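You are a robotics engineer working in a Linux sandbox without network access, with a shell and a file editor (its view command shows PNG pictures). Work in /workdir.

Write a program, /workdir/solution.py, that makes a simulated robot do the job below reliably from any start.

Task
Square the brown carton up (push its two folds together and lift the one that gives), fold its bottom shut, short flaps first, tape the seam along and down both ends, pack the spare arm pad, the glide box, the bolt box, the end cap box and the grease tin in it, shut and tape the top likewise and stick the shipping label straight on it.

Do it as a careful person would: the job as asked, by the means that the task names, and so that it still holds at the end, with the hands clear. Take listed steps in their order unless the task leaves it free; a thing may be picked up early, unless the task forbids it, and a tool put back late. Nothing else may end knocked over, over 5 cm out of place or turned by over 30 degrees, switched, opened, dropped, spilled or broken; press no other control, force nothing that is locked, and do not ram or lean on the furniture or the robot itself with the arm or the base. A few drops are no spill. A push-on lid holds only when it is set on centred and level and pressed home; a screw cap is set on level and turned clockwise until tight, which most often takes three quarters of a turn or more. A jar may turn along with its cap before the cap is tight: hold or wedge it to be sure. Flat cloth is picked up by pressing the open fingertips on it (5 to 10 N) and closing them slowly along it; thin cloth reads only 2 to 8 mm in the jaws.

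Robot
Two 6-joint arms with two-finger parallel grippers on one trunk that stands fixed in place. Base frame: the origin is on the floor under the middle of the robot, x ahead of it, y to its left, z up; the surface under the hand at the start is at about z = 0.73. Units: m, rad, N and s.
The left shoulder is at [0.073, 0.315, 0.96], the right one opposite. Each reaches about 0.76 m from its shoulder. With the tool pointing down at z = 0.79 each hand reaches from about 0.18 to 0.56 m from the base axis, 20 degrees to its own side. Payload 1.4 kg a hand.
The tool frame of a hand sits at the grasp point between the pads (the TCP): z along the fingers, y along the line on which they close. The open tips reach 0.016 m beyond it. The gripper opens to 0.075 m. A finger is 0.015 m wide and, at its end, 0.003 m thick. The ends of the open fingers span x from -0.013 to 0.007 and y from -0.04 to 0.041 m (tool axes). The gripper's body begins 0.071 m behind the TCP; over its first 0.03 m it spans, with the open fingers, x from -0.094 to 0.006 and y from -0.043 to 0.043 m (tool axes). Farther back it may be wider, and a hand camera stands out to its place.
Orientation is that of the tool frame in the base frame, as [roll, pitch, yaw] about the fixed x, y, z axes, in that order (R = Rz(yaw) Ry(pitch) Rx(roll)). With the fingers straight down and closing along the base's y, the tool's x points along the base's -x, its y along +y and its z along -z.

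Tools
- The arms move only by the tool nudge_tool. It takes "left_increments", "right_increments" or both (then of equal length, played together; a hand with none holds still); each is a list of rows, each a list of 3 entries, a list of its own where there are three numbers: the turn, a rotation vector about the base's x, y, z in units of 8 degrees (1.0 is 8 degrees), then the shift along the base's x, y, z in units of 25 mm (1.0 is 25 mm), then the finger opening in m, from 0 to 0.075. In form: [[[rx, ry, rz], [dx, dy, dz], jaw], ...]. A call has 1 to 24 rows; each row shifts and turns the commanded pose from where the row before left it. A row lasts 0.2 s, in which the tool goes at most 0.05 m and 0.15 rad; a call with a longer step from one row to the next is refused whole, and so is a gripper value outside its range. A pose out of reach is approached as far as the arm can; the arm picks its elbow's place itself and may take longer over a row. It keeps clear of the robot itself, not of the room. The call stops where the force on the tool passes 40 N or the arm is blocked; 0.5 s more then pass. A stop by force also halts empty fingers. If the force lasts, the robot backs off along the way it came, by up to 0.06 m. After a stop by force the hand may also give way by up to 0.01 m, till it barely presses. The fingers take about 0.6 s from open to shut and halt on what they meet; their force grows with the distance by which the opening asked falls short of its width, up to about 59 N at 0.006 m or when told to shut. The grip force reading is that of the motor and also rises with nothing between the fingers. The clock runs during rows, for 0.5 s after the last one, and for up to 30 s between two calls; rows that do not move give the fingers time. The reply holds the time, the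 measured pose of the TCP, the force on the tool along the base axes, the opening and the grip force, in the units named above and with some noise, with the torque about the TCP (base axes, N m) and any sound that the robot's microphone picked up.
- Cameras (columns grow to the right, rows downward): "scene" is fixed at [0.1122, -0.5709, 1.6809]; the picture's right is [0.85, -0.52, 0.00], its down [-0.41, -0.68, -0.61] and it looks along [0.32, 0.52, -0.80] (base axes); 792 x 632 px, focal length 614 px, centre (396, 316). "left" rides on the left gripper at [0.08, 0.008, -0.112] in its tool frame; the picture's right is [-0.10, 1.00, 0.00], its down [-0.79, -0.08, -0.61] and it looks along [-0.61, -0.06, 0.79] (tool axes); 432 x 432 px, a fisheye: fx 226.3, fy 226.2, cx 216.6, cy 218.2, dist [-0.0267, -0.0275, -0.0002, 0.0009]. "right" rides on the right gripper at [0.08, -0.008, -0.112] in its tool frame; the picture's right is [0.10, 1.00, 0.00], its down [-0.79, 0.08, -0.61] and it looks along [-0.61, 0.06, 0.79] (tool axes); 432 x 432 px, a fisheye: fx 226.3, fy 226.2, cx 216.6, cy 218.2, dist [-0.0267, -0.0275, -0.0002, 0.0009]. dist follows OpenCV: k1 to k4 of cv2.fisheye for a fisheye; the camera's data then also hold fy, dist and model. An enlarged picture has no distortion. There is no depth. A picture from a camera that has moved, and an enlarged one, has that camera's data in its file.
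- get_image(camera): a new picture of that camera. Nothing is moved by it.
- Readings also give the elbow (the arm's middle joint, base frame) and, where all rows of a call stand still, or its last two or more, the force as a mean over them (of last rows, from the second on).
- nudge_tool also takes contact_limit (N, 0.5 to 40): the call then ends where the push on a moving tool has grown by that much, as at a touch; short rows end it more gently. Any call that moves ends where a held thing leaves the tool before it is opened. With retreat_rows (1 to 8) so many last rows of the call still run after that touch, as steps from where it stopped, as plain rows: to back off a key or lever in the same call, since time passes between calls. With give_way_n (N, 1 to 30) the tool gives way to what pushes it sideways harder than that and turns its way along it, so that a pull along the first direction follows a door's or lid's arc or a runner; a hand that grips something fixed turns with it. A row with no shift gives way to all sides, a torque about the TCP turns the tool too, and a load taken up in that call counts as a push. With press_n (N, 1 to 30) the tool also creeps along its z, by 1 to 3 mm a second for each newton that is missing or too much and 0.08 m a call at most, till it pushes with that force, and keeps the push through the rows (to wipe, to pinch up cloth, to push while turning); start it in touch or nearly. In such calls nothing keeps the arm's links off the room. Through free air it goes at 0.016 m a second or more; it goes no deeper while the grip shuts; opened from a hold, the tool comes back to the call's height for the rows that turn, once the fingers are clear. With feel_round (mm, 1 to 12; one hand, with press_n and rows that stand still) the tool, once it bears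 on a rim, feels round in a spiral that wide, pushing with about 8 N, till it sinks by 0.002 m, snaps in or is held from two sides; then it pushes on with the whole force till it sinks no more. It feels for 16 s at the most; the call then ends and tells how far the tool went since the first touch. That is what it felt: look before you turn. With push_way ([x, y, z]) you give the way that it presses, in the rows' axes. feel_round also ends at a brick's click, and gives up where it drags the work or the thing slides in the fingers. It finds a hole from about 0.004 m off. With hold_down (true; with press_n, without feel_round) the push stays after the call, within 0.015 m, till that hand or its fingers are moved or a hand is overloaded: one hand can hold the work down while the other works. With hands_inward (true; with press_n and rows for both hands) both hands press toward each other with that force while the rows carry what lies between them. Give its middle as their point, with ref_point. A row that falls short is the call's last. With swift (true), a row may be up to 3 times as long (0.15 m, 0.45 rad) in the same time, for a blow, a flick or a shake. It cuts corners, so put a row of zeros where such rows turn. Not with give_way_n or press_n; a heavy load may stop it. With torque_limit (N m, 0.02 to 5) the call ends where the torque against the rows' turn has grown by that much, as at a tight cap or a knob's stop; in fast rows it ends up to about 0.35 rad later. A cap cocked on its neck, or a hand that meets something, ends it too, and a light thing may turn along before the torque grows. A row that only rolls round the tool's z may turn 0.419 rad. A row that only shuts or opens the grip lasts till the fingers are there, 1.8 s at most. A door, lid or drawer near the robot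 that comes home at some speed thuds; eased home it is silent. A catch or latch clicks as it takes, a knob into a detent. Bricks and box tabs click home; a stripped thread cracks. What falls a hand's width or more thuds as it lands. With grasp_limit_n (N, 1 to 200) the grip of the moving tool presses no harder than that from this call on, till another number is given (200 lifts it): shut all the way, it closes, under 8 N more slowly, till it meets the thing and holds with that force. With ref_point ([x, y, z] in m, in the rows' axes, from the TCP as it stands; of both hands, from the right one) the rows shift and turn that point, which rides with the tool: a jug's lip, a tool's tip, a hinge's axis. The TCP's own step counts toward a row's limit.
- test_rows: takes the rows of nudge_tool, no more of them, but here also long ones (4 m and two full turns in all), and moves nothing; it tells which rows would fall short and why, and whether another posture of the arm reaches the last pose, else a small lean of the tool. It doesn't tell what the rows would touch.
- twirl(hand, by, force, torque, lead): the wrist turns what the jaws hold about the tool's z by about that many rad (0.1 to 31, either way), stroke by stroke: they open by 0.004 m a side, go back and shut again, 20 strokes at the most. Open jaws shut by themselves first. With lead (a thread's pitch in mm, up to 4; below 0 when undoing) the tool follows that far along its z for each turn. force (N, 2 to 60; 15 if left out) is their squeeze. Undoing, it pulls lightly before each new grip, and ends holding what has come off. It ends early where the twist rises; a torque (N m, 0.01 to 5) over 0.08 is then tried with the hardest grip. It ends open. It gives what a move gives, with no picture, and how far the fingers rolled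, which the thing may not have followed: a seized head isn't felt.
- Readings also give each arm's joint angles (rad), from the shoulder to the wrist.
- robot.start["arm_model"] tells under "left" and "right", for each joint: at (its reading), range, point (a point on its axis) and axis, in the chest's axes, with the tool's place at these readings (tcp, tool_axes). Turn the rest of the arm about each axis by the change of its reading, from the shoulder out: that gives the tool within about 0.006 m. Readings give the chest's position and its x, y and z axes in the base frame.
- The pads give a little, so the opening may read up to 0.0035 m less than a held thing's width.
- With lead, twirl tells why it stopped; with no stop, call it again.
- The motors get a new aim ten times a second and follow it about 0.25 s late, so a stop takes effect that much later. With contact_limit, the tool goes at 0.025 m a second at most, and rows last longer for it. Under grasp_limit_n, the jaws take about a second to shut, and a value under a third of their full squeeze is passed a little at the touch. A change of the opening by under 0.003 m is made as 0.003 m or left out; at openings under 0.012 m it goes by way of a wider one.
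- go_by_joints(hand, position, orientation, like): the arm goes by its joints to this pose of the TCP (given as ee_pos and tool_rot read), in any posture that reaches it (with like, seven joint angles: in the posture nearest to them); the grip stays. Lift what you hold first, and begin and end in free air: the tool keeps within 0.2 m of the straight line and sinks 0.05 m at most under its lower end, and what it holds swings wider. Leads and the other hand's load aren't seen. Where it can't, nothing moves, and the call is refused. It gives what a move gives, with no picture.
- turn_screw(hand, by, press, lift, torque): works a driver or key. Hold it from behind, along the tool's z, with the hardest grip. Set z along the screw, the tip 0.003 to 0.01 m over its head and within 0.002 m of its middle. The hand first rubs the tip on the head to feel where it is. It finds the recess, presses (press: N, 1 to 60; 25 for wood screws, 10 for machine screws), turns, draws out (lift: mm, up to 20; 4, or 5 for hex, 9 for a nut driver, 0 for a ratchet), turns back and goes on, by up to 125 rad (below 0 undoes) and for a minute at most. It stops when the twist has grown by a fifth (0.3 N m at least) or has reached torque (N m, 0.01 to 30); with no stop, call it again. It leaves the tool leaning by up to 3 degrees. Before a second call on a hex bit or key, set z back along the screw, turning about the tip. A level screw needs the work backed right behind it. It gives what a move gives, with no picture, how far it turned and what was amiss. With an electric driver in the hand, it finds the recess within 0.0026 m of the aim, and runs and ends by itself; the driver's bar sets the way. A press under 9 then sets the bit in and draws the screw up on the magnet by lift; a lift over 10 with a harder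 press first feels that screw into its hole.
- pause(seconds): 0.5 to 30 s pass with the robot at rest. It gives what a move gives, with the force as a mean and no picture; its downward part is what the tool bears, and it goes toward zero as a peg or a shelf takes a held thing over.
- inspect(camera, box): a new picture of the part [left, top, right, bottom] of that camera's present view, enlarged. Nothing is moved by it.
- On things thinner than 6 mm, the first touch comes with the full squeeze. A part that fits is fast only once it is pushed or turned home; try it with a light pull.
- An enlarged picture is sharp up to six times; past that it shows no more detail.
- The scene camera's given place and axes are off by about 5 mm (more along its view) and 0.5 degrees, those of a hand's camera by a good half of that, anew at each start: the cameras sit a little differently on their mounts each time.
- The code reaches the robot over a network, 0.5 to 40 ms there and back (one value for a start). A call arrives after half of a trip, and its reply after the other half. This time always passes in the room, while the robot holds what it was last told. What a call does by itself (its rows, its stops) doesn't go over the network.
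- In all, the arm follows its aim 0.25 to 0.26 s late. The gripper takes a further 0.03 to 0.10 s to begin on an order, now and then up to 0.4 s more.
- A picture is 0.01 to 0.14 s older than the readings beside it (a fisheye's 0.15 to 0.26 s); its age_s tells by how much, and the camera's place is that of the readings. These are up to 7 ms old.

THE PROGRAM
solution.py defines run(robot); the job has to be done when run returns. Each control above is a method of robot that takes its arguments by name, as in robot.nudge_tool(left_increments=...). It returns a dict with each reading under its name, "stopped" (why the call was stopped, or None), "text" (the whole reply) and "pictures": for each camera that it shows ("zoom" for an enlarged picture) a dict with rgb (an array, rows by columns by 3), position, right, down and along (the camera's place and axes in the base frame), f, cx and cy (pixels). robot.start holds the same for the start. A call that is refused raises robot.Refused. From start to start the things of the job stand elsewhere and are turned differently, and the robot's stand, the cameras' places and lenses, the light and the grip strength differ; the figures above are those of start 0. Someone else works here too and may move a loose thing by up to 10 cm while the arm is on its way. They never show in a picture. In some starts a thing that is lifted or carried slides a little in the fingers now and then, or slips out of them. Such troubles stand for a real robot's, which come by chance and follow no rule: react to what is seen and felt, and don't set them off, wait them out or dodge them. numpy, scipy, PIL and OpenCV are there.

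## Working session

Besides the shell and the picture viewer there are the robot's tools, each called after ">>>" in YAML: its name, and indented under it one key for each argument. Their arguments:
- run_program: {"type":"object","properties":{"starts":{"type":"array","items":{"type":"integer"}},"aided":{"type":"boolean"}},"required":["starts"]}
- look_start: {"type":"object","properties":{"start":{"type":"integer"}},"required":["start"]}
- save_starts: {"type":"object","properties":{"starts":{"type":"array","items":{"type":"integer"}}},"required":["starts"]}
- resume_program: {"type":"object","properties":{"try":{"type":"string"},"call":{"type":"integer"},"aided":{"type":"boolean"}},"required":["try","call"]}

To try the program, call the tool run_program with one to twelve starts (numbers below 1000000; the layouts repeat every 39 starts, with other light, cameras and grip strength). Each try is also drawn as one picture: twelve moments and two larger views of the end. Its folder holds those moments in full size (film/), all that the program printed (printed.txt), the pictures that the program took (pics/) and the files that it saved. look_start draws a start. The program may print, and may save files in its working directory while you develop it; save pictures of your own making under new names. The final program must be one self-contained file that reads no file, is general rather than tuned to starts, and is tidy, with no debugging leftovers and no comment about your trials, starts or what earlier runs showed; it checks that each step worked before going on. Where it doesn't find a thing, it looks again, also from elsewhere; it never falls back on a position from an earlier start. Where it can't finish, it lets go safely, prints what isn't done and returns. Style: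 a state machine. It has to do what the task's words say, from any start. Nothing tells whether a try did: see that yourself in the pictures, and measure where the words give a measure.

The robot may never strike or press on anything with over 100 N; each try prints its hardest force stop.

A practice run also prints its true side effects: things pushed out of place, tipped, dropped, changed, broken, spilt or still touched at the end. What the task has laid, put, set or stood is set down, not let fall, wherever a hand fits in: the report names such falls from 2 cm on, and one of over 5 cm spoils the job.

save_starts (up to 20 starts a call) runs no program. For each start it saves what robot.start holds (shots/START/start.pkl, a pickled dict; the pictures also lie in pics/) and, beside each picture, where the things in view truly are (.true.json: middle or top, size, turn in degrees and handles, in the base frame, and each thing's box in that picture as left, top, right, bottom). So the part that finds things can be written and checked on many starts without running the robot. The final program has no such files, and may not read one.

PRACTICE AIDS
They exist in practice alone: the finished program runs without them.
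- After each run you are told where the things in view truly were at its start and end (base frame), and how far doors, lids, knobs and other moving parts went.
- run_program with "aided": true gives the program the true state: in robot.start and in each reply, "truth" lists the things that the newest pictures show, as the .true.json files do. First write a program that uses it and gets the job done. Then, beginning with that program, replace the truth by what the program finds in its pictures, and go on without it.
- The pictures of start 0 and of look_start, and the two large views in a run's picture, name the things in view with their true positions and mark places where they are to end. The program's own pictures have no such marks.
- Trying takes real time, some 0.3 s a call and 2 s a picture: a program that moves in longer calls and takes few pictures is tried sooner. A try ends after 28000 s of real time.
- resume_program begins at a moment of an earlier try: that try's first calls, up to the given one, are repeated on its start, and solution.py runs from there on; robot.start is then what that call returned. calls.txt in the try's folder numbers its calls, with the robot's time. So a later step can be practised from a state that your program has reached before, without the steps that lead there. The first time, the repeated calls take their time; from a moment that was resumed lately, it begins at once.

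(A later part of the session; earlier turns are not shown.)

```bash
cd /workdir && sed -n 300,863p src/job.py
```

```text
    def centre(self):
        """Drags the flat carton to the middle between the boards, where there is room at both folds."""
        arms, goal = self.arms, self.flat_place()
        spots = dict(left=(-0.02, 0.07, 0.01), right=(-0.02, -0.13, 0.014))

        def tips(hand, place, height, lean=None):
            return slanted(hand, place, spots[hand] + height * Z, lean or leans[hand], 10)

        place = self.look_at_carton(*HANDS).place
        for _ in range(3):
            if pieces_between(place, goal, 0.015, 0.1) == 1:
                break
            leans = {h: arms[h].easiest(lambda lean: [tips(h, p, 0.04, lean) for p in (place, goal)], LEANS) for h in HANDS}
            place = self.go_to_carton({h: tips(h, place, 0.04) for h in HANDS}, SHUT).place
            self.drag(HANDS, tips, place, shift(0.005 * X) @ goal, 1)
            self.expect(place=goal)
            place = self.look_at_carton(*HANDS).place
        if pieces_between(place, goal, 0.025, 0.17) > 1:
            raise Trouble("the carton isn't between the boards")
        return 'squeeze'

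    def at_fold(self, hand, place, y, z):
        """Shut fingertips beside the lying carton, toed in so that one corner of them meets its fold."""
        tilt, toe = dict(left=(24, 8), right=(16, -4))[hand]
        toed = place @ shift(-0.03, y, 0) @ turn(toe * DEG * Z)
        return self.arms[hand].eased(lambda lean: slanted(hand, toed, z * Z, lean, tilt), LEANS)

    def touch_down(self, place, spots):
        """Sets fingertips on the table beside the carton's folds, and tells where they are from its place."""
        arms = self.arms
        arms.move({h: self.at_fold(h, place, y, 0.02) for h, y in spots.items()})
        arms.settle(*spots)
        arms.move({h: self.at_fold(h, place, y, -0.002) for h, y in spots.items()}, 0.008)
        arms.stay(2, pushes={h: -3 * Z for h in spots})
        return {h: apply(inv(place), arms.tip(h)) for h in spots}

    def squeeze(self):
        """Pushes the folds together till the carton gives, and lifts the right one."""
        arms, spots = self.arms, dict(left=LEFT_FOLD + 0.008, right=RIGHT_FOLD - 0.01)
        place = self.go_to_carton({h: self.at_fold(h, self.eyes.carton.place, spots[h], 0.035) for h in HANDS}, SHUT).place
        floor = self.touch_down(place, spots)['right'][2]

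        def at(hand):
            return apply(inv(place), arms.tip(hand))

        # Only a push on the lower edge of the upper layer opens the carton: any higher or lower just tilts it.
        aim = floor + 0.012
        for _ in range(4):
            arms.move(dict(right=[self.at_fold('right', place, RIGHT_FOLD - out, aim) for out in (0.013, 0.008)]), 0.005,
                      pushes=dict(right=0 * Z))
            arms.move(dict(right=self.at_fold('right', place, RIGHT_FOLD + 0.009, aim)), 0.005)
            too_high = at('right')[2] - floor - 0.0102
            note('clamp', left=at('left') * 1000, right=at('right') * 1000, floor=floor * 1000, over=(at('right')[2] - floor) * 1000, span=(at('left') - at('right'))[1] * 1000)  # dev
            if abs(too_high) < 0.0018:
                break
            aim -= 0.8 * too_high
        stop, grip, across = at('left'), at('right'), place[:3, 1]

        def press(force, openings, step=0.008):
            """Lifts the right fold under a push, and tells how much nearer the hands are than that push explains."""
            rights = [self.at_fold('right', place, *(grip + right_fold(a) + 0.00033 * force * Y)[1:]) for a in openings]
            arms.move(dict(left=self.at_fold('left', place, stop[1] - 0.00033 * force, stop[2] - 0.003), right=rights), step,
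                      pushes=dict(left=-3 * Z - force * across, right=force * across))
            return np.linalg.norm(stop - grip) - np.linalg.norm(at('left') - at('right')) - 0.0008 * force

        most = min(17 + 4 * self.tries['squeeze'], 29)
        for force, opening in [(4, 2), (7, 3), (7, 11)] + [(force, 11) for force in np.linspace(10, most, most // 3 - 2)]:
            nearer = press(force, [opening])
            peek('f%d nearer %.1f' % (force, nearer * 1000))  # dev
            if nearer > 0.012:
                raise Trouble('a fingertip slipped off its fold')
        for force, opening in ((12, 16), (10, 22), (7, 35)):
            nearer = press(force, [opening])
        peek('gave nearer %.1f' % (nearer * 1000))  # dev
        if nearer > 0.009:
            press(4, (40, 45, 50), 0.012)
            press(2, range(55, 86, 5), 0.012)
            peek('upright')  # dev
        press(0, range(80 if nearer > 0.009 else 30, 10, -10), 0.025)
        arms.ease_off(*HANDS)
        arms.move(dict(left=raised(arms.pose('left'), 0.04), right=shift(0.04 * Z - 0.015 * across) @ arms.pose('right')))
        guesses = [self.eyes.carton._replace(opening=a * DEG) for a in (4, 20)]
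        if self.look_at_carton(*HANDS, guesses=guesses, opening=0.1).opening < 10 * DEG:
            raise Trouble("the carton didn't give")
        return 'square_up'

    def square_up(self):
        """Lifts the right fold till the carton is square, and on past that, so that it stays open."""
        arms, carton = self.arms, self.eyes.carton
        right, start = arms['right'], max(carton.opening / DEG - 5, 12)

        def held(place, opening, out=0.0):
            return right.eased(lambda lean: cradle(place, opening, lean, out), range(14, 60, 2))

        goals = dict(left=self.at_fold('left', carton.place, LEFT_FOLD + 0.008, 0.035), right=raised(held(carton.place, start, 0.02), 0.02))
        place = self.go_to_carton(goals, dict(left=0, right=CRADLE_JAW), opening=0.05).place
        stop = self.touch_down(place, dict(left=LEFT_FOLD + 0.008))['left']
        arms.move(dict(right=held(place, start, 0.02)), 0.015)
        arms.move(dict(right=held(place, start, -0.005)), 0.01)
        place, across = place @ shift(0, stop[1] - LEFT_FOLD - 0.006, 0), place[:3, 1]
        arms.play(dict(right=[held(place, a) for a in np.arange(start + 3, 62, 4)]), pushes=dict(right=3 * across))
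        arms.play(dict(right=[held(place, a) for a in range(62, 91, 4)]), pushes=dict(right=1.5 * across - 2 * Z))
        peek('ninety')  # dev
        arms.move(dict(left=self.at_fold('left', place, LEFT_FOLD + 0.006, 0.018), right=held(place, 90)), 0.008,
                  pushes=dict(left=0 * Z, right=1.5 * across - Z))
        place = place @ shift(0, np.clip(self.station()[1, 3] - place[1, 3], -0.16, 0), 0)
        arms.move(dict(left=self.at_fold('left', place, LEFT_FOLD + 0.004, 0.018), right=held(place, 90)), 0.012,
                  pushes=dict(left=-2.5 * across, right=2 * across - Z))
        self.expect(place=place, opening=np.pi / 2)
        carton = self.look_at_carton(*HANDS, opening=0.15)
        if carton.opening < 70 * DEG:
            raise Trouble('the right fold slipped out of the hand')
        place = carton.place
        arms.play(dict(right=[held(place, a) for a in range(91, 96)]), pushes=dict(right=2 * across - 6 * Z))
        peek('shifted')  # dev
        arms.move(dict(left=self.at_fold('left', place, LEFT_FOLD + 0.06, 0.05)), pushes=dict(left=0 * Z))
        self.park('left')
        peek('alone')  # dev
        arms.play(dict(right=[held(place, a) for a in range(99, 115, 3)]), pushes=dict(right=across - 6 * Z))
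        peek('114')  # dev
        arms.play(dict(right=[held(place, a) for a in range(116, 141, 4)]), pushes=dict(right=-2 * Z), rest=10)
        peek('over')  # dev
        arms.play(dict(right=[raised(held(place, a), 0.006) for a in range(136, 110, -4)]), pushes=dict(right=0 * Z), rest=0)
        arms.move(dict(right=right.above(held(place, 111), 0.06)), 0.015)
        guesses = [self.eyes.carton._replace(opening=a * DEG) for a in (25, 50, 75, 100)]
        if not 60 * DEG < self.look_at_carton(*HANDS, guesses=guesses, opening=0.15).opening < 115 * DEG:
            raise Trouble("the carton doesn't stay square")
        self.done.add('square the carton up')
        return 'stand_up'

    def stand_up(self):
        """Takes the tube by its two short bottom flaps and stands it at the station, bottom up."""
        arms, carton, end = self.arms, self.eyes.carton, self.station()
        slopes = dict(left=26, right=26)
        carton = self.go_to_carton({h: raised(pinch(h, carton.middle(), carton.opening, slopes[h], -0.018), 0.04) for h in HANDS},
                                   dict(left=0.04, right=0.04), opening=0.1)
        for depth in (-0.008, PINCH_DEPTH):
            arms.move({h: pinch(h, carton.middle(), carton.opening, slopes[h], depth) for h in HANDS}, 0.012)
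            arms.settle(*HANDS)
        start = level(*carton.middle()[:2, 3], heading(carton.place))

        def hold(hand, angle, lift, slope=None):
            return pinch(hand, tipped(start, end, angle, lift), np.pi / 2, slopes[hand] if slope is None else slope)

        def carry(stages):
            arms.move({h: [hold(h, *stage) for stage in stages] for h in HANDS})
            say('carried')  # dev
            peek('carried')  # dev
            if min(map(arms.opening, HANDS)) < 0.001:
                raise Trouble('a flap slipped out of the jaws')

        arms.stay(5, jaws=SHUT, grasp_limit_n=20)
        say('pinch')  # dev
        carry([(a, 0.015) for a in range(4, 45, 4)] + [(48, 0.008), (50, 0)])
        for hand in HANDS:
            arms.stay(2, jaws={hand: 0.016})
            slopes[hand] = arms[hand].easiest(lambda s: [hold(hand, a, 0.01, s) for a in (50, 80, 90)],
                                              sorted(range(-40, 28, 4), key=lambda s: abs(s + 24)))
            arms.move({hand: hold(hand, 50, 0)})
            arms.stay(4, jaws={hand: 0})
        carry([(a, min(0.014, (a - 46) / 1000)) for a in range(54, 91, 4)] + [(90, 0.003)])
        arms.stay(2, jaws=dict(left=0.03, right=0.03))
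        arms.move({h: arms[h].above(arms[h].goal, 0.04) for h in HANDS})
        self.expect(place=end, stance=ON_FLAPS, opening=np.pi / 2)
        self.look_at_carton(*HANDS, opening=0.15)
        return 'fold_short'

    def bend(self, short, at, centre, strokes):
        """Pushes the short or the long flaps through strokes, with fingertips at(hand, angle, reach), and feels them go."""
        arms, bent = self.arms, self.bent[short].copy()
        for a, b in zip(strokes, strokes[1:]):
            angles, reaches, forces = np.linspace(a, b, int(max(np.abs(b - a)[:, 0].max(), 12) / 4.5) + 1)[1:].T
            # A flap that was bent before pushes back only past the angle that it has kept.
            angles = np.maximum(angles, bent[:, None] * (KEPT_BEND + (1 - KEPT_BEND) * forces / strokes[..., 2].max()))
            arms.play({h: [at(h, *row) for row in zip(angles[i], reaches[i])] for i, h in enumerate(HANDS)}, rest=0,
                      pushes={h: -forces[i, :, None] * (np.outer(SIDE[h] * np.cos(angles[i] * DEG), centre[:3, short])
                                                        + np.outer(np.sin(angles[i] * DEG), Z)) for i, h in enumerate(HANDS)})
            angle, reach = np.transpose([flap_under(h, centre, short, arms.tip(h)) for h in HANDS])
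            peek('stroke %d %d tips %.0f %.0f reach %.0f %.0f' % (*b[:, 0], *angle, *reach * 1000)) if b[:, 2].min() > 2 else 0  # dev
            if (reach < 0.6 * b[:, 1]).any() or (angle < b[:, 0] - 25).any():
                raise Trouble("a flap doesn't give")
            self.bent[short] = np.maximum(self.bent[short], np.minimum(angle, b[:, 0]) - 5)
        return angle

    def expect_flaps(self):
        """Notes how far the flaps stay bent by themselves."""
        (back, front), (left, right) = np.minimum(KEPT_BEND * self.bent, 90)
        self.expect(flaps=vec(front, left, back, right) * DEG)

    def fold_short(self):
        """Folds the short flaps in, and keeps them bent well past flat till they hardly spring back."""
        self.slide(self.station(), 2)
        arms, centre = self.arms, self.eyes.carton.centre()

        def at(hand, angle, reach, *off):
            return arms[hand].eased(lambda lean: on_short_flap(hand, centre, angle, reach, lean, *off))

        centre = self.go_to_carton({h: at(h, 0, 0.068, 0.025) for h in HANDS}, SHUT, opening=0.05).centre()
        arms.move({h: at(h, 0, 0.068, 0.02) for h in HANDS})
        reached, aims = self.bend(1, at, centre, SHORT_STROKES), vec(140, 140)
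        for _ in range(4):
            aims += np.clip(151 - reached, 0, 10)
            arms.play({h: [at(h, aim, 0.056)] * 3 for h, aim in zip(HANDS, aims)})
            reached = vec(*(flap_under(h, centre, 1, arms.tip(h))[0] for h in HANDS))
            peek('bend %.0f %.0f' % tuple(reached))  # dev
            if reached.min() > 147:
                break
        if reached.min() < 140:
            raise Trouble("a short flap doesn't go far enough")
        arms.wait(30)
        peek('held')  # dev
        arms.play({h: [at(h, a, 0.058) for a in range(140, 59, -10)] for h in HANDS}, pushes={h: 0 * Z for h in HANDS})
        arms.move({h: arms[h].above(arms[h].goal, 0.06) for h in HANDS})
        self.bent[1] = reached
        self.expect_flaps()
        self.look_at_carton(*HANDS, opening=0.03, flaps=0.05)
        return 'fold_long'

    def fold_long(self):
        """Folds the long flaps by turns, and creases them."""
        self.slide(self.station(), 2.5)
        arms, centre = self.arms, self.eyes.carton.centre()

        def at(hand, angle, reach, *off):
            return arms[hand].eased(lambda lean: on_long_flap(hand, centre, angle, reach, lean, *off))

        centre = self.go_to_carton(dict(left=at('left', 0, 0.075, 0.025), right=at('right', 0, 0.052, 0.025)), SHUT, flaps=0.05).centre()
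        arms.move(dict(left=at('left', 0, 0.075, 0.02), right=at('right', 0, 0.052, 0.02)))
        if self.bend(0, at, centre, LONG_STROKES).min() < 84:
            raise Trouble("a long flap doesn't go flat")
        arms.wait(15)
        arms.move({h: [shift(SIDE[h] * out * centre[:3, 0] + up * Z) @ arms[h].goal for out, up in ((0.015, 0.04), (0.03, 0.08))]
                   for h in HANDS}, pushes={h: 0 * Z for h in HANDS})
        self.expect_flaps()
        self.look_at_carton(*HANDS, opening=0.03, flaps=0.1)
        self.done.add(f'fold the {self.end()} shut')
        return 'tape'

    def tape(self):
        """Holds the long flaps shut and runs the gun up one end, along the seam and down the other end."""
        arms, eyes, gun = self.arms, self.eyes, self.arms['right']
        self.slide(self.station(), 2.5)
        self.park('left')
        self.take('right', 'gun', [TAPING_GRIP])
        centre, steer, wall, top = eyes.carton.centre(), 0.0, END + ROLLER_RADIUS, LID + ROLLER_RADIUS

        def aim(y, z, pitch):
            return rolling(centre @ shift(steer, 0, 0), y, z, pitch) @ inv(gun.held.pose)

        def look():
            views = eyes.overlook(centre[:3, 3], 0.35) + eyes.look(*HANDS)
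            if not eyes.find_held('right', views):
                raise Trouble("can't make out how the gun sits in the jaws")
< truncated lines 255-275 >
...  arms.settle('left')
        angles = np.arange(48, 93, 4)
        poses, jaws = zip(*(on_both_flaps(centre, a) for a in angles))
        arms.play(dict(left=poses), dict(left=jaws), dict(left=-np.outer(np.interp(angles, (52, 90), (0, 13)), Z)))
        self.expect(flaps=np.full(4, np.pi / 2))
        centre = look()
        arms.move(dict(right=aim(-wall - 0.01, 0.001, 88)))
        arms.settle('right')
        heard = len(arms.heard)
        roll([(-wall, 0.001, 88)], (3, 0), (-1.5, -13))
        roll([(-wall, z, 88) for z in np.linspace(0.001, 0.05, 6)], (6, 0.5), (-3, -13))
        roll([(-wall, LID + 0.004, 88)], (1, 0), (0, -13))
        roll([(-END - 0.006, top + 0.002, 86), (-END + 0.008, top + 0.002, 84)], (0, 0))
        roll([(y, top, 82) for y in np.linspace(-0.115, -0.01, 11)], (1, -8))
        arms.move(dict(left=shift(0.02 * centre[:3, 1] + 0.03 * Z) @ arms['left'].goal), pushes=dict(left=0 * Z))
        arms.move(dict(left=brace(centre, 0.03)), jaws=dict(left=0))
        centre = look()
        arms.move(dict(left=brace(centre, 0.003)), 0.01)
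        arms.stay(2, pushes=dict(left=-12 * Z))
        roll([(y, top, np.interp(y, (0, 0.12), (78, 44))) for y in np.linspace(0, 0.105, 11)], (1, -8))
        roll([(0.108, top, 46), (END + 0.006, top + 0.002, 42), (wall + 0.002, LID + 0.002, 40), (wall + 0.002, LID - 0.008, 40)], (0, 0))
        roll([(wall, LID - 0.008, 38)], (-3, 0), (1.5, -12))
        roll(np.linspace((wall, LID - 0.008, 38), (wall, -0.003, 41), 6), (-6, -0.5), (3, -12))
        sounds = arms.heard[heard:]
        for pitch in range(45, 75, 4):
            roll([(wall, -0.003, pitch)], (-5, 0))
            if 'snap' in arms.heard[-1]:
                break
        note('taped', rips=sum('rip' in sound for sound in sounds), snaps=[k - len(sounds) for k, sound in enumerate(arms.heard[heard:]) if 'snap' in sound])  # dev
        roll([(wall + 0.02, 0.015, 52)], (0, 0), (0, -12))
        arms.move(dict(left=brace(centre, 0.04)), pushes=dict(left=0 * Z))
        self.park('left')
        arms.move(dict(right=aim(wall + 0.01, 0.11, 55)))
        # The tape rips off its roll every 20 mm as it sticks, and snaps where it is cut.
        if sum('rip' in sound for sound in sounds) < 15 or any('snap' in sound for sound in sounds[:-2]):
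            raise Trouble("the tape didn't stick all the way")
        self.done.add(f'tape the {self.end()}')
        return 'lay_gun'

    def lay_gun(self):
        """Lays the gun on its board, ready to be taken either way round."""
        self.move_gun(self.gun_rest())
        self.look_at_carton('left', flaps=0.1)
        if f'tape the {self.end()}' not in self.done:
            return 'tape'
        return 'turn_over' if self.end() == 'bottom' else 'turn_carton'

    def turn_over(self):
        """Lifts the carton by two points below its middle, so that it swings bottom down, and sets it down."""
        arms, eyes = self.arms, self.eyes
        grip, high = CREASES[0] + FLAP - PIVOT, 0.178
        goal = self.station()
        tips = self.clasp(grip, goal, high)
        place = eyes.carton.place
        arms.stay(3, pushes=self.inward(10))
        arms.move({h: [tips(h, place, grip + 0.024), tips(h, goal, grip + 0.044, 0, 10)] for h in HANDS}, 0.012)
        arms.move({h: tips(h, goal, high, 0, 15) for h in HANDS}, 0.008)
        arms.wait(2)
        say('up')  # dev
        peek('up')  # dev
        arms.move({h: tips(h, goal, 0.12, 0, 15) for h in HANDS}, 0.012)
        arms.move({h: tips(h, goal, LID + PIVOT - 0.003, 0, 15) for h in HANDS}, 0.008)
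        say('down')  # dev
        self.unclasp()
        guesses = [eyes.carton._replace(place=goal, stance=ON_BOTTOM, flaps=np.zeros(4)), eyes.carton._replace(place=goal)]
        if self.look_at_carton(*HANDS, guesses=guesses, flaps=0.05).stance != ON_BOTTOM:
            raise Trouble("the carton didn't turn over")
        self.bent[:] = 0
        return 'fetch_board'

    def fetch_board(self):
        """Brings the carton and the order board to where the left hand reaches straight down to both."""
        left, things = self.arms['left'], self.eyes.things
        board = self.look_at_board(things['order board'])
        self.home.setdefault('order board', board)
        grips = [[things[name] @ grip for grip in packing_grips(name)] for name in self.unpacked()]
        rim = np.pad(edge_points(box(shift(0, 0, 0.02), (WIDTH + 2 * CARD, 2 * END, 0.03), BROWN), 0.02)[0], ((0, 0), (0, 1)))

        def ease(pull, others=()):
            return min(0.13, *(max(left.ease(shift(-pull * X) @ grip, others) for grip in ways) for ways in grips))

        def room(place):
            around = placed(shift(-pull * X) @ board, SHAPES['order board']) + self.eyes.parts('carton')
            return min(4 * clearance(moved(place, rim), around) + 0.05, ease(pull, self.eyes.carton._replace(place=place).parts()))

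        pull = max(np.arange(0, 0.25, 0.01), key=ease)
        pull += 0.012 * (pull > 0)
        self.slide(max((level(0.375, y, (49 + 100 * y) * DEG) for y in np.linspace(0.04, -0.05, 10)), key=room))
        self.park('right')
        if pull:
            self.move_board(shift(-pull * X) @ board)
        return 'pack'

    def pack(self):
        """Takes the next thing from the order board and sets it in the carton."""
        arms, eyes, arm, name = self.arms, self.eyes, self.arms['left'], self.unpacked()[0]
        if not arm.held:
            self.take('left', name, packing_grips(name))

        def spot():
            place = eyes.carton.place @ shift(PACKING[name][0] + 2 * CARD * Z)
            return level(*place[:2, 3], heading(place @ tool(0 * Z, -Z, Y) @ arm.held.pose), place[2, 3])

        def over(pose, *heights):
            return [arm.above(pose, TABLE + z - pose[2, 3]) for z in heights]

        self.travel(dict(left=over(spot() @ inv(arm.held.pose), 0.24)[0]))
        views = eyes.look('left')
        eyes.find_held('left', views)
        eyes.find_carton(views, flaps=0.05)
        arms.move(dict(left=over(spot() @ inv(arm.held.pose), 0.24, 0.21)))
        arms.settle('left')
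        arms.move(dict(left=over(spot() @ inv(arm.held.pose), 0.18, 0.15, 0.125)), 0.018)
        self.put('left', spot(), 0.01)
        arms.move(dict(left=over(arm.goal, 0.125, 0.15, 0.18)), 0.02)
        pose, met = eyes.adjust(SHAPES[name], eyes.things[name], (0.01, 0.01, 0.003, 0, 0, 0.12), eyes.look('left'), name, NEAR_SPREADS)
        note('packed', met=met, thing=(name, pose))  # dev
        arms.move(dict(left=over(arm.goal, 0.23)))
        if met < HARDLY_MET:
            raise Trouble(f"can't see the {name} in the carton")
        eyes.load[name] = inv(eyes.carton.place) @ eyes.things.pop(name)
        self.done.add(f'pack the {name}')
        return 'pack' if self.unpacked() else 'return_board'

    def return_board(self):
        """Pushes the order board back, and slides the carton to the station."""
        home = self.home['order board']
        if pieces_between(self.look_at_board(self.eyes.things['order board']), home, 0.025, 0.3) > 1:
            self.move_board(home)
        self.done.add('put the order board back')
        self.slide(self.station())
        return 'fold_short'

    def turn_carton(self):
        """Turns the carton's seam toward the robot, as the label will lie in the hand."""
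        y = np.clip(self.corridor(0.48)[1, 3], -0.06, 0.04)
        self.slide(level(0.48, y, (98 + 100 * y) * DEG))
        self.park('left')
        return 'return_gun'

    def return_gun(self):
        """Turns the gun back to how it lay."""
        self.move_gun(self.home['gun'], [CARRYING_GRIP])
        self.done.add('put the tape gun back')
        return 'label'

    def label(self):
        """Draws the label off its feeder and lays it on the carton, beside the seam."""
        arms, eyes, label = self.arms, self.eyes, self.eyes.things['label']

        def spot():
            return eyes.carton.centre() @ shift(-0.044, 0, LID) @ turn(-np.pi / 2 * Z)

        def at(label, back, up, grip):
            return label @ shift(-back, 0, up) @ grip

        grips = [label_grip(slope, yaw) for slope in (20, 28, 36, 44) for yaw in (0, -8, -16, 8)]
        grip = arms['right'].easiest(lambda grip: [at(label, 0.045, 0.01, grip), at(spot(), 0.04, 0.01, grip)], grips)
        self.travel(dict(right=at(label, 0.045, 0.02, grip)), dict(right=0.03))
        label = self.look_at('label', 'right')
        for back in (0.03, 0.0):
            arms.move(dict(right=at(label, back, 0, grip)), 0.01)
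            arms.settle('right')
        arms.stay(5, jaws=dict(right=0), grasp_limit_n=20)
        say('pinch', 'right')  # dev
        arms.move(dict(right=[at(label, 0.02, 0.015, grip), at(label, 0.04, 0.04, grip)]), 0.008)
        arms.move(dict(right=at(label, 0.04, 0.11, grip)))
        _, met = eyes.adjust(SHAPES['label'], label, (0.005, 0.005, 0, 0, 0, 0.05), eyes.overlook(label[:3, 3], 0.2) + eyes.look('right'), 'label')
        note('left on the feeder', met=met)  # dev
        if met > WELL_MET:
            raise Trouble('the jaws missed the label')
        arms.move(dict(right=at(spot(), 0, 0.095, grip)))
        self.look_at_carton('right')
        arms.move(dict(right=at(spot(), 0, 0.07, grip)))
        arms.settle('right')
        peek('over', 0.15)  # dev
        arms.move(dict(right=at(spot(), 0, 0.007, grip)), 0.008)
        peek('down', 0.15)  # dev
        arms.stay(3, jaws=dict(right=0.008))
        arms.move(dict(right=[at(spot(), 0.03, 0.01, grip), at(spot(), 0.04, 0.06, grip)]), 0.008)
        eyes.things['label'] = spot()
        return 'press_label'

    def press_label(self):
        """Presses the label down from end to end, and checks that it sits straight."""
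        arms, eyes = self.arms, self.eyes

        def tips(along, height):
            return arms['right'].eased(lambda lean: slanted('right', eyes.things['label'], (along, 0, height), lean, 0))

        self.travel(dict(right=tips(0, 0.06)), dict(right=0.045))
        label = self.look_at('label', 'right')
        for along in (0, 0.042, -0.042):
            arms.move(dict(right=[tips(along, 0.015), tips(along, -0.002)]), 0.015)
            arms.stay(3, pushes=dict(right=-8 * Z))
            arms.move(dict(right=tips(along, 0.015)), pushes=dict(right=0 * Z))
        self.park(*HANDS)
        if abs((inv(self.look_at_carton(*HANDS).place) @ label)[0, 0]) > np.sin(10 * DEG):
            print("The label doesn't sit straight.")
        self.done.add('stick the label on')
        return None

    def let_go(self):
        """Takes the pushes off, lets go of all but a thing that is still held, and draws the hands back."""
        arms, eyes = self.arms, self.eyes
        arms.ease_off(*HANDS)
        arms.wait(1)
        for hand, arm in arms.arm.items():
            if arm.held and abs(arms.opening(hand) - HANDLING[arm.held.name][0]) > 0.008:
                name, pose = arm.held.name, arms.pose(hand) @ arm.held.pose
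                eyes.things[name] = level(*pose[:2, 3], heading(pose), TABLE + BOARD / 2 + GUN_HEIGHT * (name == 'gun'))
                eyes.missing.add(name)
                arm.held = None
            arm.point = TIP * Z
        arms.stay(3, jaws={h: arms[h].jaw if arms[h].held else min(arms.opening(h) + 0.012, 0.075) for h in HANDS})
        for back, up in ((0.03, 0.015), (0.0, 0.07)):
            arms.move({h: arm.goal if arms.tip(h)[2] > 0.97 else arm.above(arm.goal @ shift(0, 0, -back), up)
                       for h, arm in arms.arm.items()}, 0.02)

    def search(self, name):
        """Looks for a thing from several places, and farther round."""
        eyes = self.eyes
        x, y, _ = eyes.things[name][:3, 3]
        hand = 'left' if y > 0 else 'right'
        views = eyes.overlook(vec(x, y, TABLE), 0.35) + eyes.look(hand)
        for aside in () if self.arms[hand].held else (0.08, -0.08):
            point = (np.clip(x, 0.33, 0.45), SIDE[hand] * np.clip(abs(y) + aside, 0.1, 0.5), 0.99)
            self.travel({hand: self.arms[hand].eased(lambda lean: slanted(hand, np.eye(4), point, 14 + lean, 0))}, {hand: 0.075})
            views += eyes.overlook(vec(x, y, TABLE), 0.35) + eyes.look(hand)
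        eyes.find(name, views, sure=False, reach=0.22)

    def recover(self):
        """After trouble: gets the hands clear, finds how things stand now, and goes on from there."""
        eyes, state = self.eyes, self.failed
        self.let_go()
        self.park(*HANDS)
        if state == 'survey':
            return state
        for name in sorted(eyes.missing):
            self.search(name)
        if state in ('centre', 'squeeze', 'square_up', 'stand_up'):
            return self.take_stock()
        if state in ('fold_short', 'fold_long'):
            self.expect_flaps()
        self.look_at_carton(*HANDS, flaps=0.15)
        if state == 'pack' and not self.arms['left'].held:
            return 'fetch_board'
        return 'lay_gun' if state in ('tape', 'return_gun') else state

    def take_stock(self):
        """Finds how far the carton has been opened, and names the step that comes next."""
        carton = self.eyes.carton
        guesses = [carton._replace(stance=LYING, opening=a * DEG) for a in (2, 20, 45, 70, 90)]
        if self.failed == 'stand_up':
            guesses.append(Carton(self.station(), ON_FLAPS, np.pi / 2, np.zeros(4)))
        carton = self.look_at_carton(*HANDS, guesses=guesses, opening=0.15)
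        if carton.stance == ON_FLAPS:
            return 'fold_short'
        return 'centre' if carton.opening < 10 * DEG else 'square_up' if carton.opening < 60 * DEG else 'stand_up'

    def give_up(self):
        """Sets down what the hands hold where it came from, and takes them away."""
        self.let_go()
        for hand, arm in self.arms.arm.items():
            if arm.held:
                name = arm.held.name
                place = self.gun_rest() if name == 'gun' else self.home[name]
                self.travel({hand: arm.above(place @ inv(arm.held.pose), 0.05)})
                self.put(hand, place, 0.02)
                self.arms.move({hand: arm.above(arm.goal, 0.08)})
        self.park(*HANDS)


def run(robot):
    job, state = Job(robot), 'survey'
    job, state = spy(job, state)  # dev
    while state:
        try:
            following = getattr(job, state)()
            job.tries[state] = 0
        except Trouble as trouble:
            print(f'{state}: {trouble}')
            peek('TROUBLE %s %s' % (state, trouble))  # dev
            job.tries[state] += 1
            job.failed = job.failed if state == 'recover' else state
            following = None if state == 'give_up' else 'give_up' if job.tries[state] > RETRIES else 'recover'
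        state = following
        state = mark(state)  # dev
    undone = [step for step in STEPS if step not in job.done]
    print('Not done: ' + ', '.join(undone) + '.' if undone else 'The job is done.')
```

```bash
cd /workdir && cat src/arms.py
```

```text
# ---------------------------------------------------------------- moving

STIFFNESS = vec(80, 80, 80, 9.6, 9.6, 9.6)
FRICTION = vec(0.006, 0.021, 0.0165, 0.017, 0.02, 0.014)
# The bar that the arms stand on, and the robot's mast.
TRUNK = [box(shift(-0.09, 0, 0.845), (0.47, 1.0, 0.13), GREY), disc(shift(-0.05, 0, 1.2), 0.1, 0.8, GREY)]
FIXED = TRUNK + [box(shift(0.75, 0, TABLE - 0.05), (1.0, 3.0, 0.1), GREY)]
ROOM, ELBOW_BENT = 0.025, vec(0, 0, 0.36, 0, 0, 0)


class Trouble(Exception):
    """A step didn't go as it should."""


def find_way(start, end, allowed):
    """A short row of postures from start to end over allowed ones, found by growing a tree from each; or none."""
    def free(a, b):
        return all(map(allowed, np.linspace(b, a, int(np.abs(b - a).max() / 0.06) + 2)[:-1]))

    def nearest(tree, angles):
        return min(tree, key=lambda way: np.abs(way[-1] - angles).sum())

    if free(start, end):
        return [start, end]
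    chance, trees = np.random.default_rng(0), ([[start]], [[end]])
    for k in range(1500):
        aim = np.clip(start + chance.random() * (end - start) + chance.normal(0, 0.6, 6), JOINT_LOW + ELBOW_BENT + 0.1, JOINT_HIGH - 0.1)
        way = nearest(trees[k % 2], aim)
        angles = way[-1] + (aim - way[-1]) * min(1, chance.uniform(0.05, 0.35) / np.abs(aim - way[-1]).max())
        if free(way[-1], angles):
            trees[k % 2].append(way + [angles])
            back = nearest(trees[1 - k % 2], angles)
            if free(angles, back[-1]):
                break
    else:
        return []
    way = (way + [angles] + back[::-1])[::-1 if k % 2 else 1]
    for _ in range(40):
        i, j = np.sort(chance.choice(len(way) - 1, 2, replace=False))
        a, b = (way[n] + chance.random() * (way[n + 1] - way[n]) for n in (i, j))
        if free(a, b):
            way = way[:i + 1] + [a, b] + way[j + 1:]
    short = way[:1]
    while len(way) > 1:
        way = way[max(n for n in range(1, len(way)) if n == 1 or free(way[0], way[n])):]
        short.append(way[0])
    return short


def stretched(poses, count):
    """So many poses along a row of them, after the first."""
    marks = np.linspace(0, len(poses) - 1.000001, count + 1)[1:]
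    return [blend(poses[int(mark)], poses[int(mark) + 1], mark % 1) for mark in marks]


class Arm:
    """One arm: how its readings stray from the truth, what it was last told, and what it bears."""

    def __init__(self, hand, reply):
        self.hand, self.side = hand, SIDE[hand]
        self.stray, self.friction = np.zeros(9), np.array([FRICTION, FRICTION])
        self.jaw, self.held, self.point, self.lost = 0.075, None, TIP * Z, False
        self.start_over(reply)

    def start_over(self, reply):
        self.told = read_pose(reply, self.hand)
        self.goal = self.true_pose(inverse(self.hand, self.told)[0], self.stray)
        self.lead, self.push = np.zeros(6), np.zeros(3)

    def lag(self):
        """How far friction keeps each joint behind its aim, after the way it went last."""
        return self.lead * np.where(self.lead > 0, *self.friction)

    def true_pose(self, angles, stray):
        """Where the tool is when the joints read these angles; stray holds six joint offsets and a shift."""
        return shift(stray[6:]) @ forward(self.hand, angles + stray[:6])[0]

    def set_stray(self, stray):
        self.goal, self.stray = self.true_pose(self.angles(self.goal)[0], stray), stray

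    def angles(self, pose):
        """The joint readings at which the tool truly has this pose, and their margin to the joints' ends."""
        true, margin = inverse(self.hand, shift(-self.stray[6:]) @ pose)
        angles = true - self.stray[:6]
        return angles, min(margin, (angles - JOINT_LOW).min(), (JOINT_HIGH - angles).min())

    def margin(self, pose):
        return self.angles(pose)[1]

    def ease(self, pose, others=()):
        """How well a pose is within reach: by its margin to the joints' ends and by the room for all but the fingers."""
        angles, margin = self.angles(pose)
        return min(margin, 4 * clearance(arm_balls(self.hand, angles, 0)[UPPER_BALLS:ARM_BALLS + len(PALM)], [*TRUNK, *others]))

    def easiest(self, make, options, margin=0.1):
        """The first option for which make gives poses well within reach, or else the one nearest to that."""
        margins = []
        for option in options:
            margins.append(min(map(self.ease, np.reshape(make(option), (-1, 4, 4)))))
            if margins[-1] >= margin:
                break
        return options[int(np.argmax(margins))]

    def eased(self, make, options=range(0, 60, 2), margin=0.1):
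        """The pose that make gives for the easiest option."""
        return make(self.easiest(make, options, margin))

    def above(self, pose, height):
        return self.leant(raised(pose, height), 0.1, 50)

    def leant(self, pose, margin, most):
        """A pose leaning toward the shoulder about the working point, by as few degrees as give that margin."""
        if self.margin(pose) >= margin:
            return pose
        point = apply(pose, self.point)
        axis = unit(np.cross(point - SHOULDER[self.hand], Z))
        return self.eased(lambda lean: turn(lean * DEG * axis, point) @ pose, np.arange(0, most, 1), margin)

    def balls(self, angles, jaw, loaded=True):
        balls = arm_balls(self.hand, angles + self.stray[:6], jaw) + np.r_[self.stray[6:], 0]
        if self.held and loaded:
            balls = np.vstack([balls, moved(self.true_pose(angles, self.stray) @ self.held.pose, self.held.balls)])
        return balls

    def sag(self, angles, push):
        """How far the soft joints give under a push and under the weight of what is held."""
        pose, points, axes = forward(self.hand, angles + self.stray[:6])
        torque = np.cross(axes, apply(pose, self.point) - points) @ push
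        if self.held:
            torque += np.cross(axes, (pose @ self.held.pose)[:3, 3] - points) @ Z * self.held.weight
        return torque / STIFFNESS

    def route(self, goal, jaw, obstacles, other_arm=None):
        """Poses, a row apart, that take the arm to a goal with room to spare; none if no way is found."""
        def gaps(angles):
            balls = self.balls(angles, max(jaw, self.jaw))
            return vec(clearance(balls[UPPER_BALLS:], obstacles + FIXED), ball_gap(balls[:UPPER_BALLS], balls[ARM_BALLS:]),
                       1 if other_arm is None else ball_gap(balls, other_arm))

        def roomy(angles, room=ROOM):
            need = np.min([gap + 0.04 * np.abs(angles - end).max() for end, gap in zip(ends, end_gaps)], 0)
            return (gaps(angles) > np.minimum(need, room) - 0.004).all()

        ends = [self.angles(pose)[0] for pose in (self.goal, goal)]
        end_gaps = [gaps(end) for end in ends]
        way, poses = find_way(*ends, roomy) or find_way(*ends, lambda angles: roomy(angles, 0.6 * ROOM)), []
        for a, b in zip(way, way[1:]):
            fine = [self.true_pose(angles, self.stray) for angles in np.linspace(a, b, 9)]
            count = max(pieces_between(p, q, 0.04 / 8, 0.135 / 8) for p, q in zip(fine, fine[1:]))
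            poses += [self.true_pose(angles, self.stray) for angles in np.linspace(a, b, count + 1)[1:]]
        return poses


class Arms:
    """Moves both arms in true coordinates, making up for their stray, friction and softness."""

    def __init__(self, robot):
        self.robot, self.reply = robot, robot.start
        self.arm = {hand: Arm(hand, robot.start) for hand in HANDS}
        self.heard = []

    def __getitem__(self, hand):
        return self.arm[hand]

    def call(self, name, **arguments):
        try:
            self.reply = getattr(self.robot, name)(**arguments)
        except self.robot.Refused as refusal:
            raise Trouble(f'{name} was refused: {refusal}') from refusal
        self.heard.append(str(self.reply.get('heard') or ''))

    def read(self, hand):
        return inverse(hand, read_pose(self.reply, hand))[0]

    def pose(self, hand):
        return self[hand].true_pose(self.read(hand), self[hand].stray)

    def tip(self, hand):
        return apply(self.pose(hand), self[hand].point)

    def opening(self, hand):
        return self.reply[hand + '_opening']

    def force(self, hand):
        """The push of a hand at rest, reckoned from how far its joints lag their aim."""
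        arm, angles = self[hand], self.read(hand)
        lag = inverse(hand, arm.told)[0] - angles - arm.lag() - arm.sag(angles, np.zeros(3))
        give = np.column_stack([arm.sag(angles, way) - arm.sag(angles, 0 * way) for way in np.eye(3)])
        return np.linalg.lstsq(give / FRICTION[:, None], lag / FRICTION, rcond=None)[0]

    def play(self, paths, jaws=None, pushes=None, rest=2, **options):
        """Takes each hand through its poses, a row each; jaws and pushes are one value, or a list of one for each."""
        count = max(map(len, paths.values()))
        aims = {hand: self.aims(self[hand], path, (jaws or {}).get(hand), (pushes or {}).get(hand), count, rest)
                for hand, path in paths.items()}
        rows = {hand: [] for hand in paths}
        for k in range(count + rest):
            pieces = max(pieces_between(self[hand].told, aims[hand][k][0], 0.049, 0.148) for hand in paths)
            for hand in paths:
                arm, (aim, jaw) = self[hand], aims[hand][k]
                spin = rotvec(aim[:3, :3] @ arm.told[:3, :3].T) / (8 * DEG * pieces)
                rows[hand] += [[spin.tolist(), ((aim - arm.told)[:3, 3] / (0.025 * pieces)).tolist(), jaw]] * pieces
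                arm.told, arm.jaw = aim, jaw
        total = len(rows[hand])
        for part in np.array_split(np.arange(total), -(-total // 24)):
            self.call('nudge_tool', **{hand + '_increments': [rows[hand][k] for k in part] for hand in rows}, **options)
            shortfalls = [float(length) for length in re.findall(r'short by ([\d.]+) m', self.reply['text'])]
            for hand in paths:
                self[hand].lost |= bool(self.reply['stopped'] or shortfalls)
            if self.reply['stopped'] or max(shortfalls, default=0) > 0.006:
                for hand in paths:
                    self[hand].start_over(self.reply)
                raise Trouble(self.reply['stopped'] or 'a hand fell short of its place')

    @staticmethod
    def aims(arm, path, jaw, push, count, rest):
        """What the arm must be told, row by row, so that it follows a path with a push."""
        jaws = np.atleast_1d(arm.jaw if jaw is None else jaw)
        pushes = np.atleast_2d(arm.push if push is None else push)
        if len(pushes) == 1:
            pushes = np.linspace(arm.push, pushes[0], min(count, 4) + 1)[1:]
        last, aims = arm.angles(arm.goal)[0], []
        for k in range(count + rest):
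            arm.goal, arm.push = path[min(k, len(path) - 1)], pushes[min(k, len(pushes) - 1)]
            arm.goal = arm.leant(arm.goal, 0.03, 12)
            angles = arm.angles(arm.goal)[0]
            arm.lead, last = np.clip(arm.lead + (angles - last) / 0.004, -1, 1), angles
            aim = angles + arm.lag() + arm.sag(angles, arm.push)
            aim = np.clip(aim, JOINT_LOW + ELBOW_BENT + 0.004, JOINT_HIGH - 0.004)
            aims.append((forward(arm.hand, aim)[0], float(jaws[min(k, len(jaws) - 1)])))
        return aims

    def move(self, goals, step=0.03, **rest):
        """Takes each hand straight to a pose, or through a list of them, keeping pace with the other hand."""
        ways = {hand: [self[hand].goal] + (goal if isinstance(goal, list) else [goal]) for hand, goal in goals.items()}
        paths = {hand: [] for hand in ways}
        for k in range(1, max(map(len, ways.values()))):
            legs = {hand: (way[min(k - 1, len(way) - 1)], way[min(k, len(way) - 1)]) for hand, way in ways.items()}
            count = max(pieces_between(a, b, step, 0.12) for a, b in legs.values())
            for hand, (a, b) in legs.items():
                paths[hand] += [blend(a, b, (i + 1) / count) for i in range(count)]
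        self.play(paths, **rest)

    def stay(self, rows=1, jaws=None, pushes=None, **options):
        """Changes the jaws or the pushes where the hands stand."""
        self.play({hand: [self[hand].goal] * rows for hand in {**(jaws or {}), **(pushes or {})}}, jaws, pushes, **options)

    def ease_off(self, *hands):
        """Takes the pushes off, and lets the hands stay where they have got to."""
        self.play({hand: [self.pose(hand)] * 2 for hand in hands}, pushes={hand: 0 * Z for hand in hands}, rest=0)

    def wait(self, seconds):
        self.call('pause', seconds=seconds)

    def settle(self, *hands):
        """Takes out what friction has left of the way, in free air."""
        for _ in range(2):
            paths = {}
            for hand in hands:
                arm = self[hand]
                error = arm.angles(arm.goal)[0] - self.read(hand)
                off = np.abs(error) > 0.005
                if off.any():
                    learnt = off * error * np.array([arm.lead == 1, arm.lead == -1]) * arm.lead
                    arm.friction = np.clip(arm.friction + learnt, -0.01, 0.05)
                    arm.lead = np.where(off, np.sign(error), arm.lead)
                    paths[hand] = [arm.goal]
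            if paths:
                self.play(paths)

    def anchor(self, hand):
        """Makes the arm's command known again after a stop, by naming the present pose outright."""
        arm, reply = self[hand], self.reply
        self.call('go_by_joints', hand=hand, position=reply[hand + '_ee_pos'], orientation=reply[hand + '_tool_rot'],
                  like=reply[hand + '_joint angles'])
        arm.start_over(reply)
        arm.lost = False

    def plan(self, goals, obstacles, jaws):
        """Ways through free air to poses, round whatever is in the way: one set if the hands can go together, else
        one for each in turn. None if no way is found."""
        def balls(hand, pose):
            return self[hand].balls(self[hand].angles(pose)[0], max(jaws[hand], self[hand].jaw))

        ends = {hand: (self[hand].goal, goals.get(hand, self[hand].goal)) for hand in HANDS}
        ways = {hand: self[hand].route(ends[hand][1], jaws[hand], obstacles) for hand in HANDS}
        if not all(ways.values()):
            return None
        count = max(map(len, ways.values()))
        ways = {hand: stretched([self[hand].goal] + way, count) for hand, way in ways.items()}
        need = min(ROOM, *(ball_gap(*map(balls, HANDS, pair)) for pair in zip(*ends.values()))) - 0.004
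        if all(ball_gap(*map(balls, HANDS, pair)) > need for pair in zip(*ways.values())):
            return [{hand: ways[hand] for hand in goals}]
        for one, other in (HANDS, HANDS[::-1]):
            ways = {one: self[one].route(ends[one][1], jaws[one], obstacles, balls(other, ends[other][0])),
                    other: self[other].route(ends[other][1], jaws[other], obstacles, balls(one, ends[one][1]))}
            if all(ways.values()):
                return [{hand: way} for hand, way in ways.items() if hand in goals]
        return None

    def travel(self, goals, obstacles, jaws=None):
        """Takes the hands through free air to poses, and tells whether a way was found."""
        if any(self[hand].margin(goal) < -0.05 for hand, goal in goals.items()):
            raise Trouble("a hand can't reach its place")
        jaws = {hand: (jaws or {}).get(hand, self[hand].jaw) for hand in HANDS}
        legs = self.plan(goals, obstacles, jaws)
        for ways in legs or ():
            self.follow(ways, jaws)
        return bool(legs)

    def follow(self, ways, jaws):
        """Plays ways through free air; there an arm that was stopped earlier learns its command anew."""
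        for hand in ways:
            self[hand].friction = (self[hand].friction + FRICTION) / 2
        self.play(ways, jaws)
        for hand, way in ways.items():
            if self[hand].lost:
                self.anchor(hand)
                self.move({hand: way[-1]})
```

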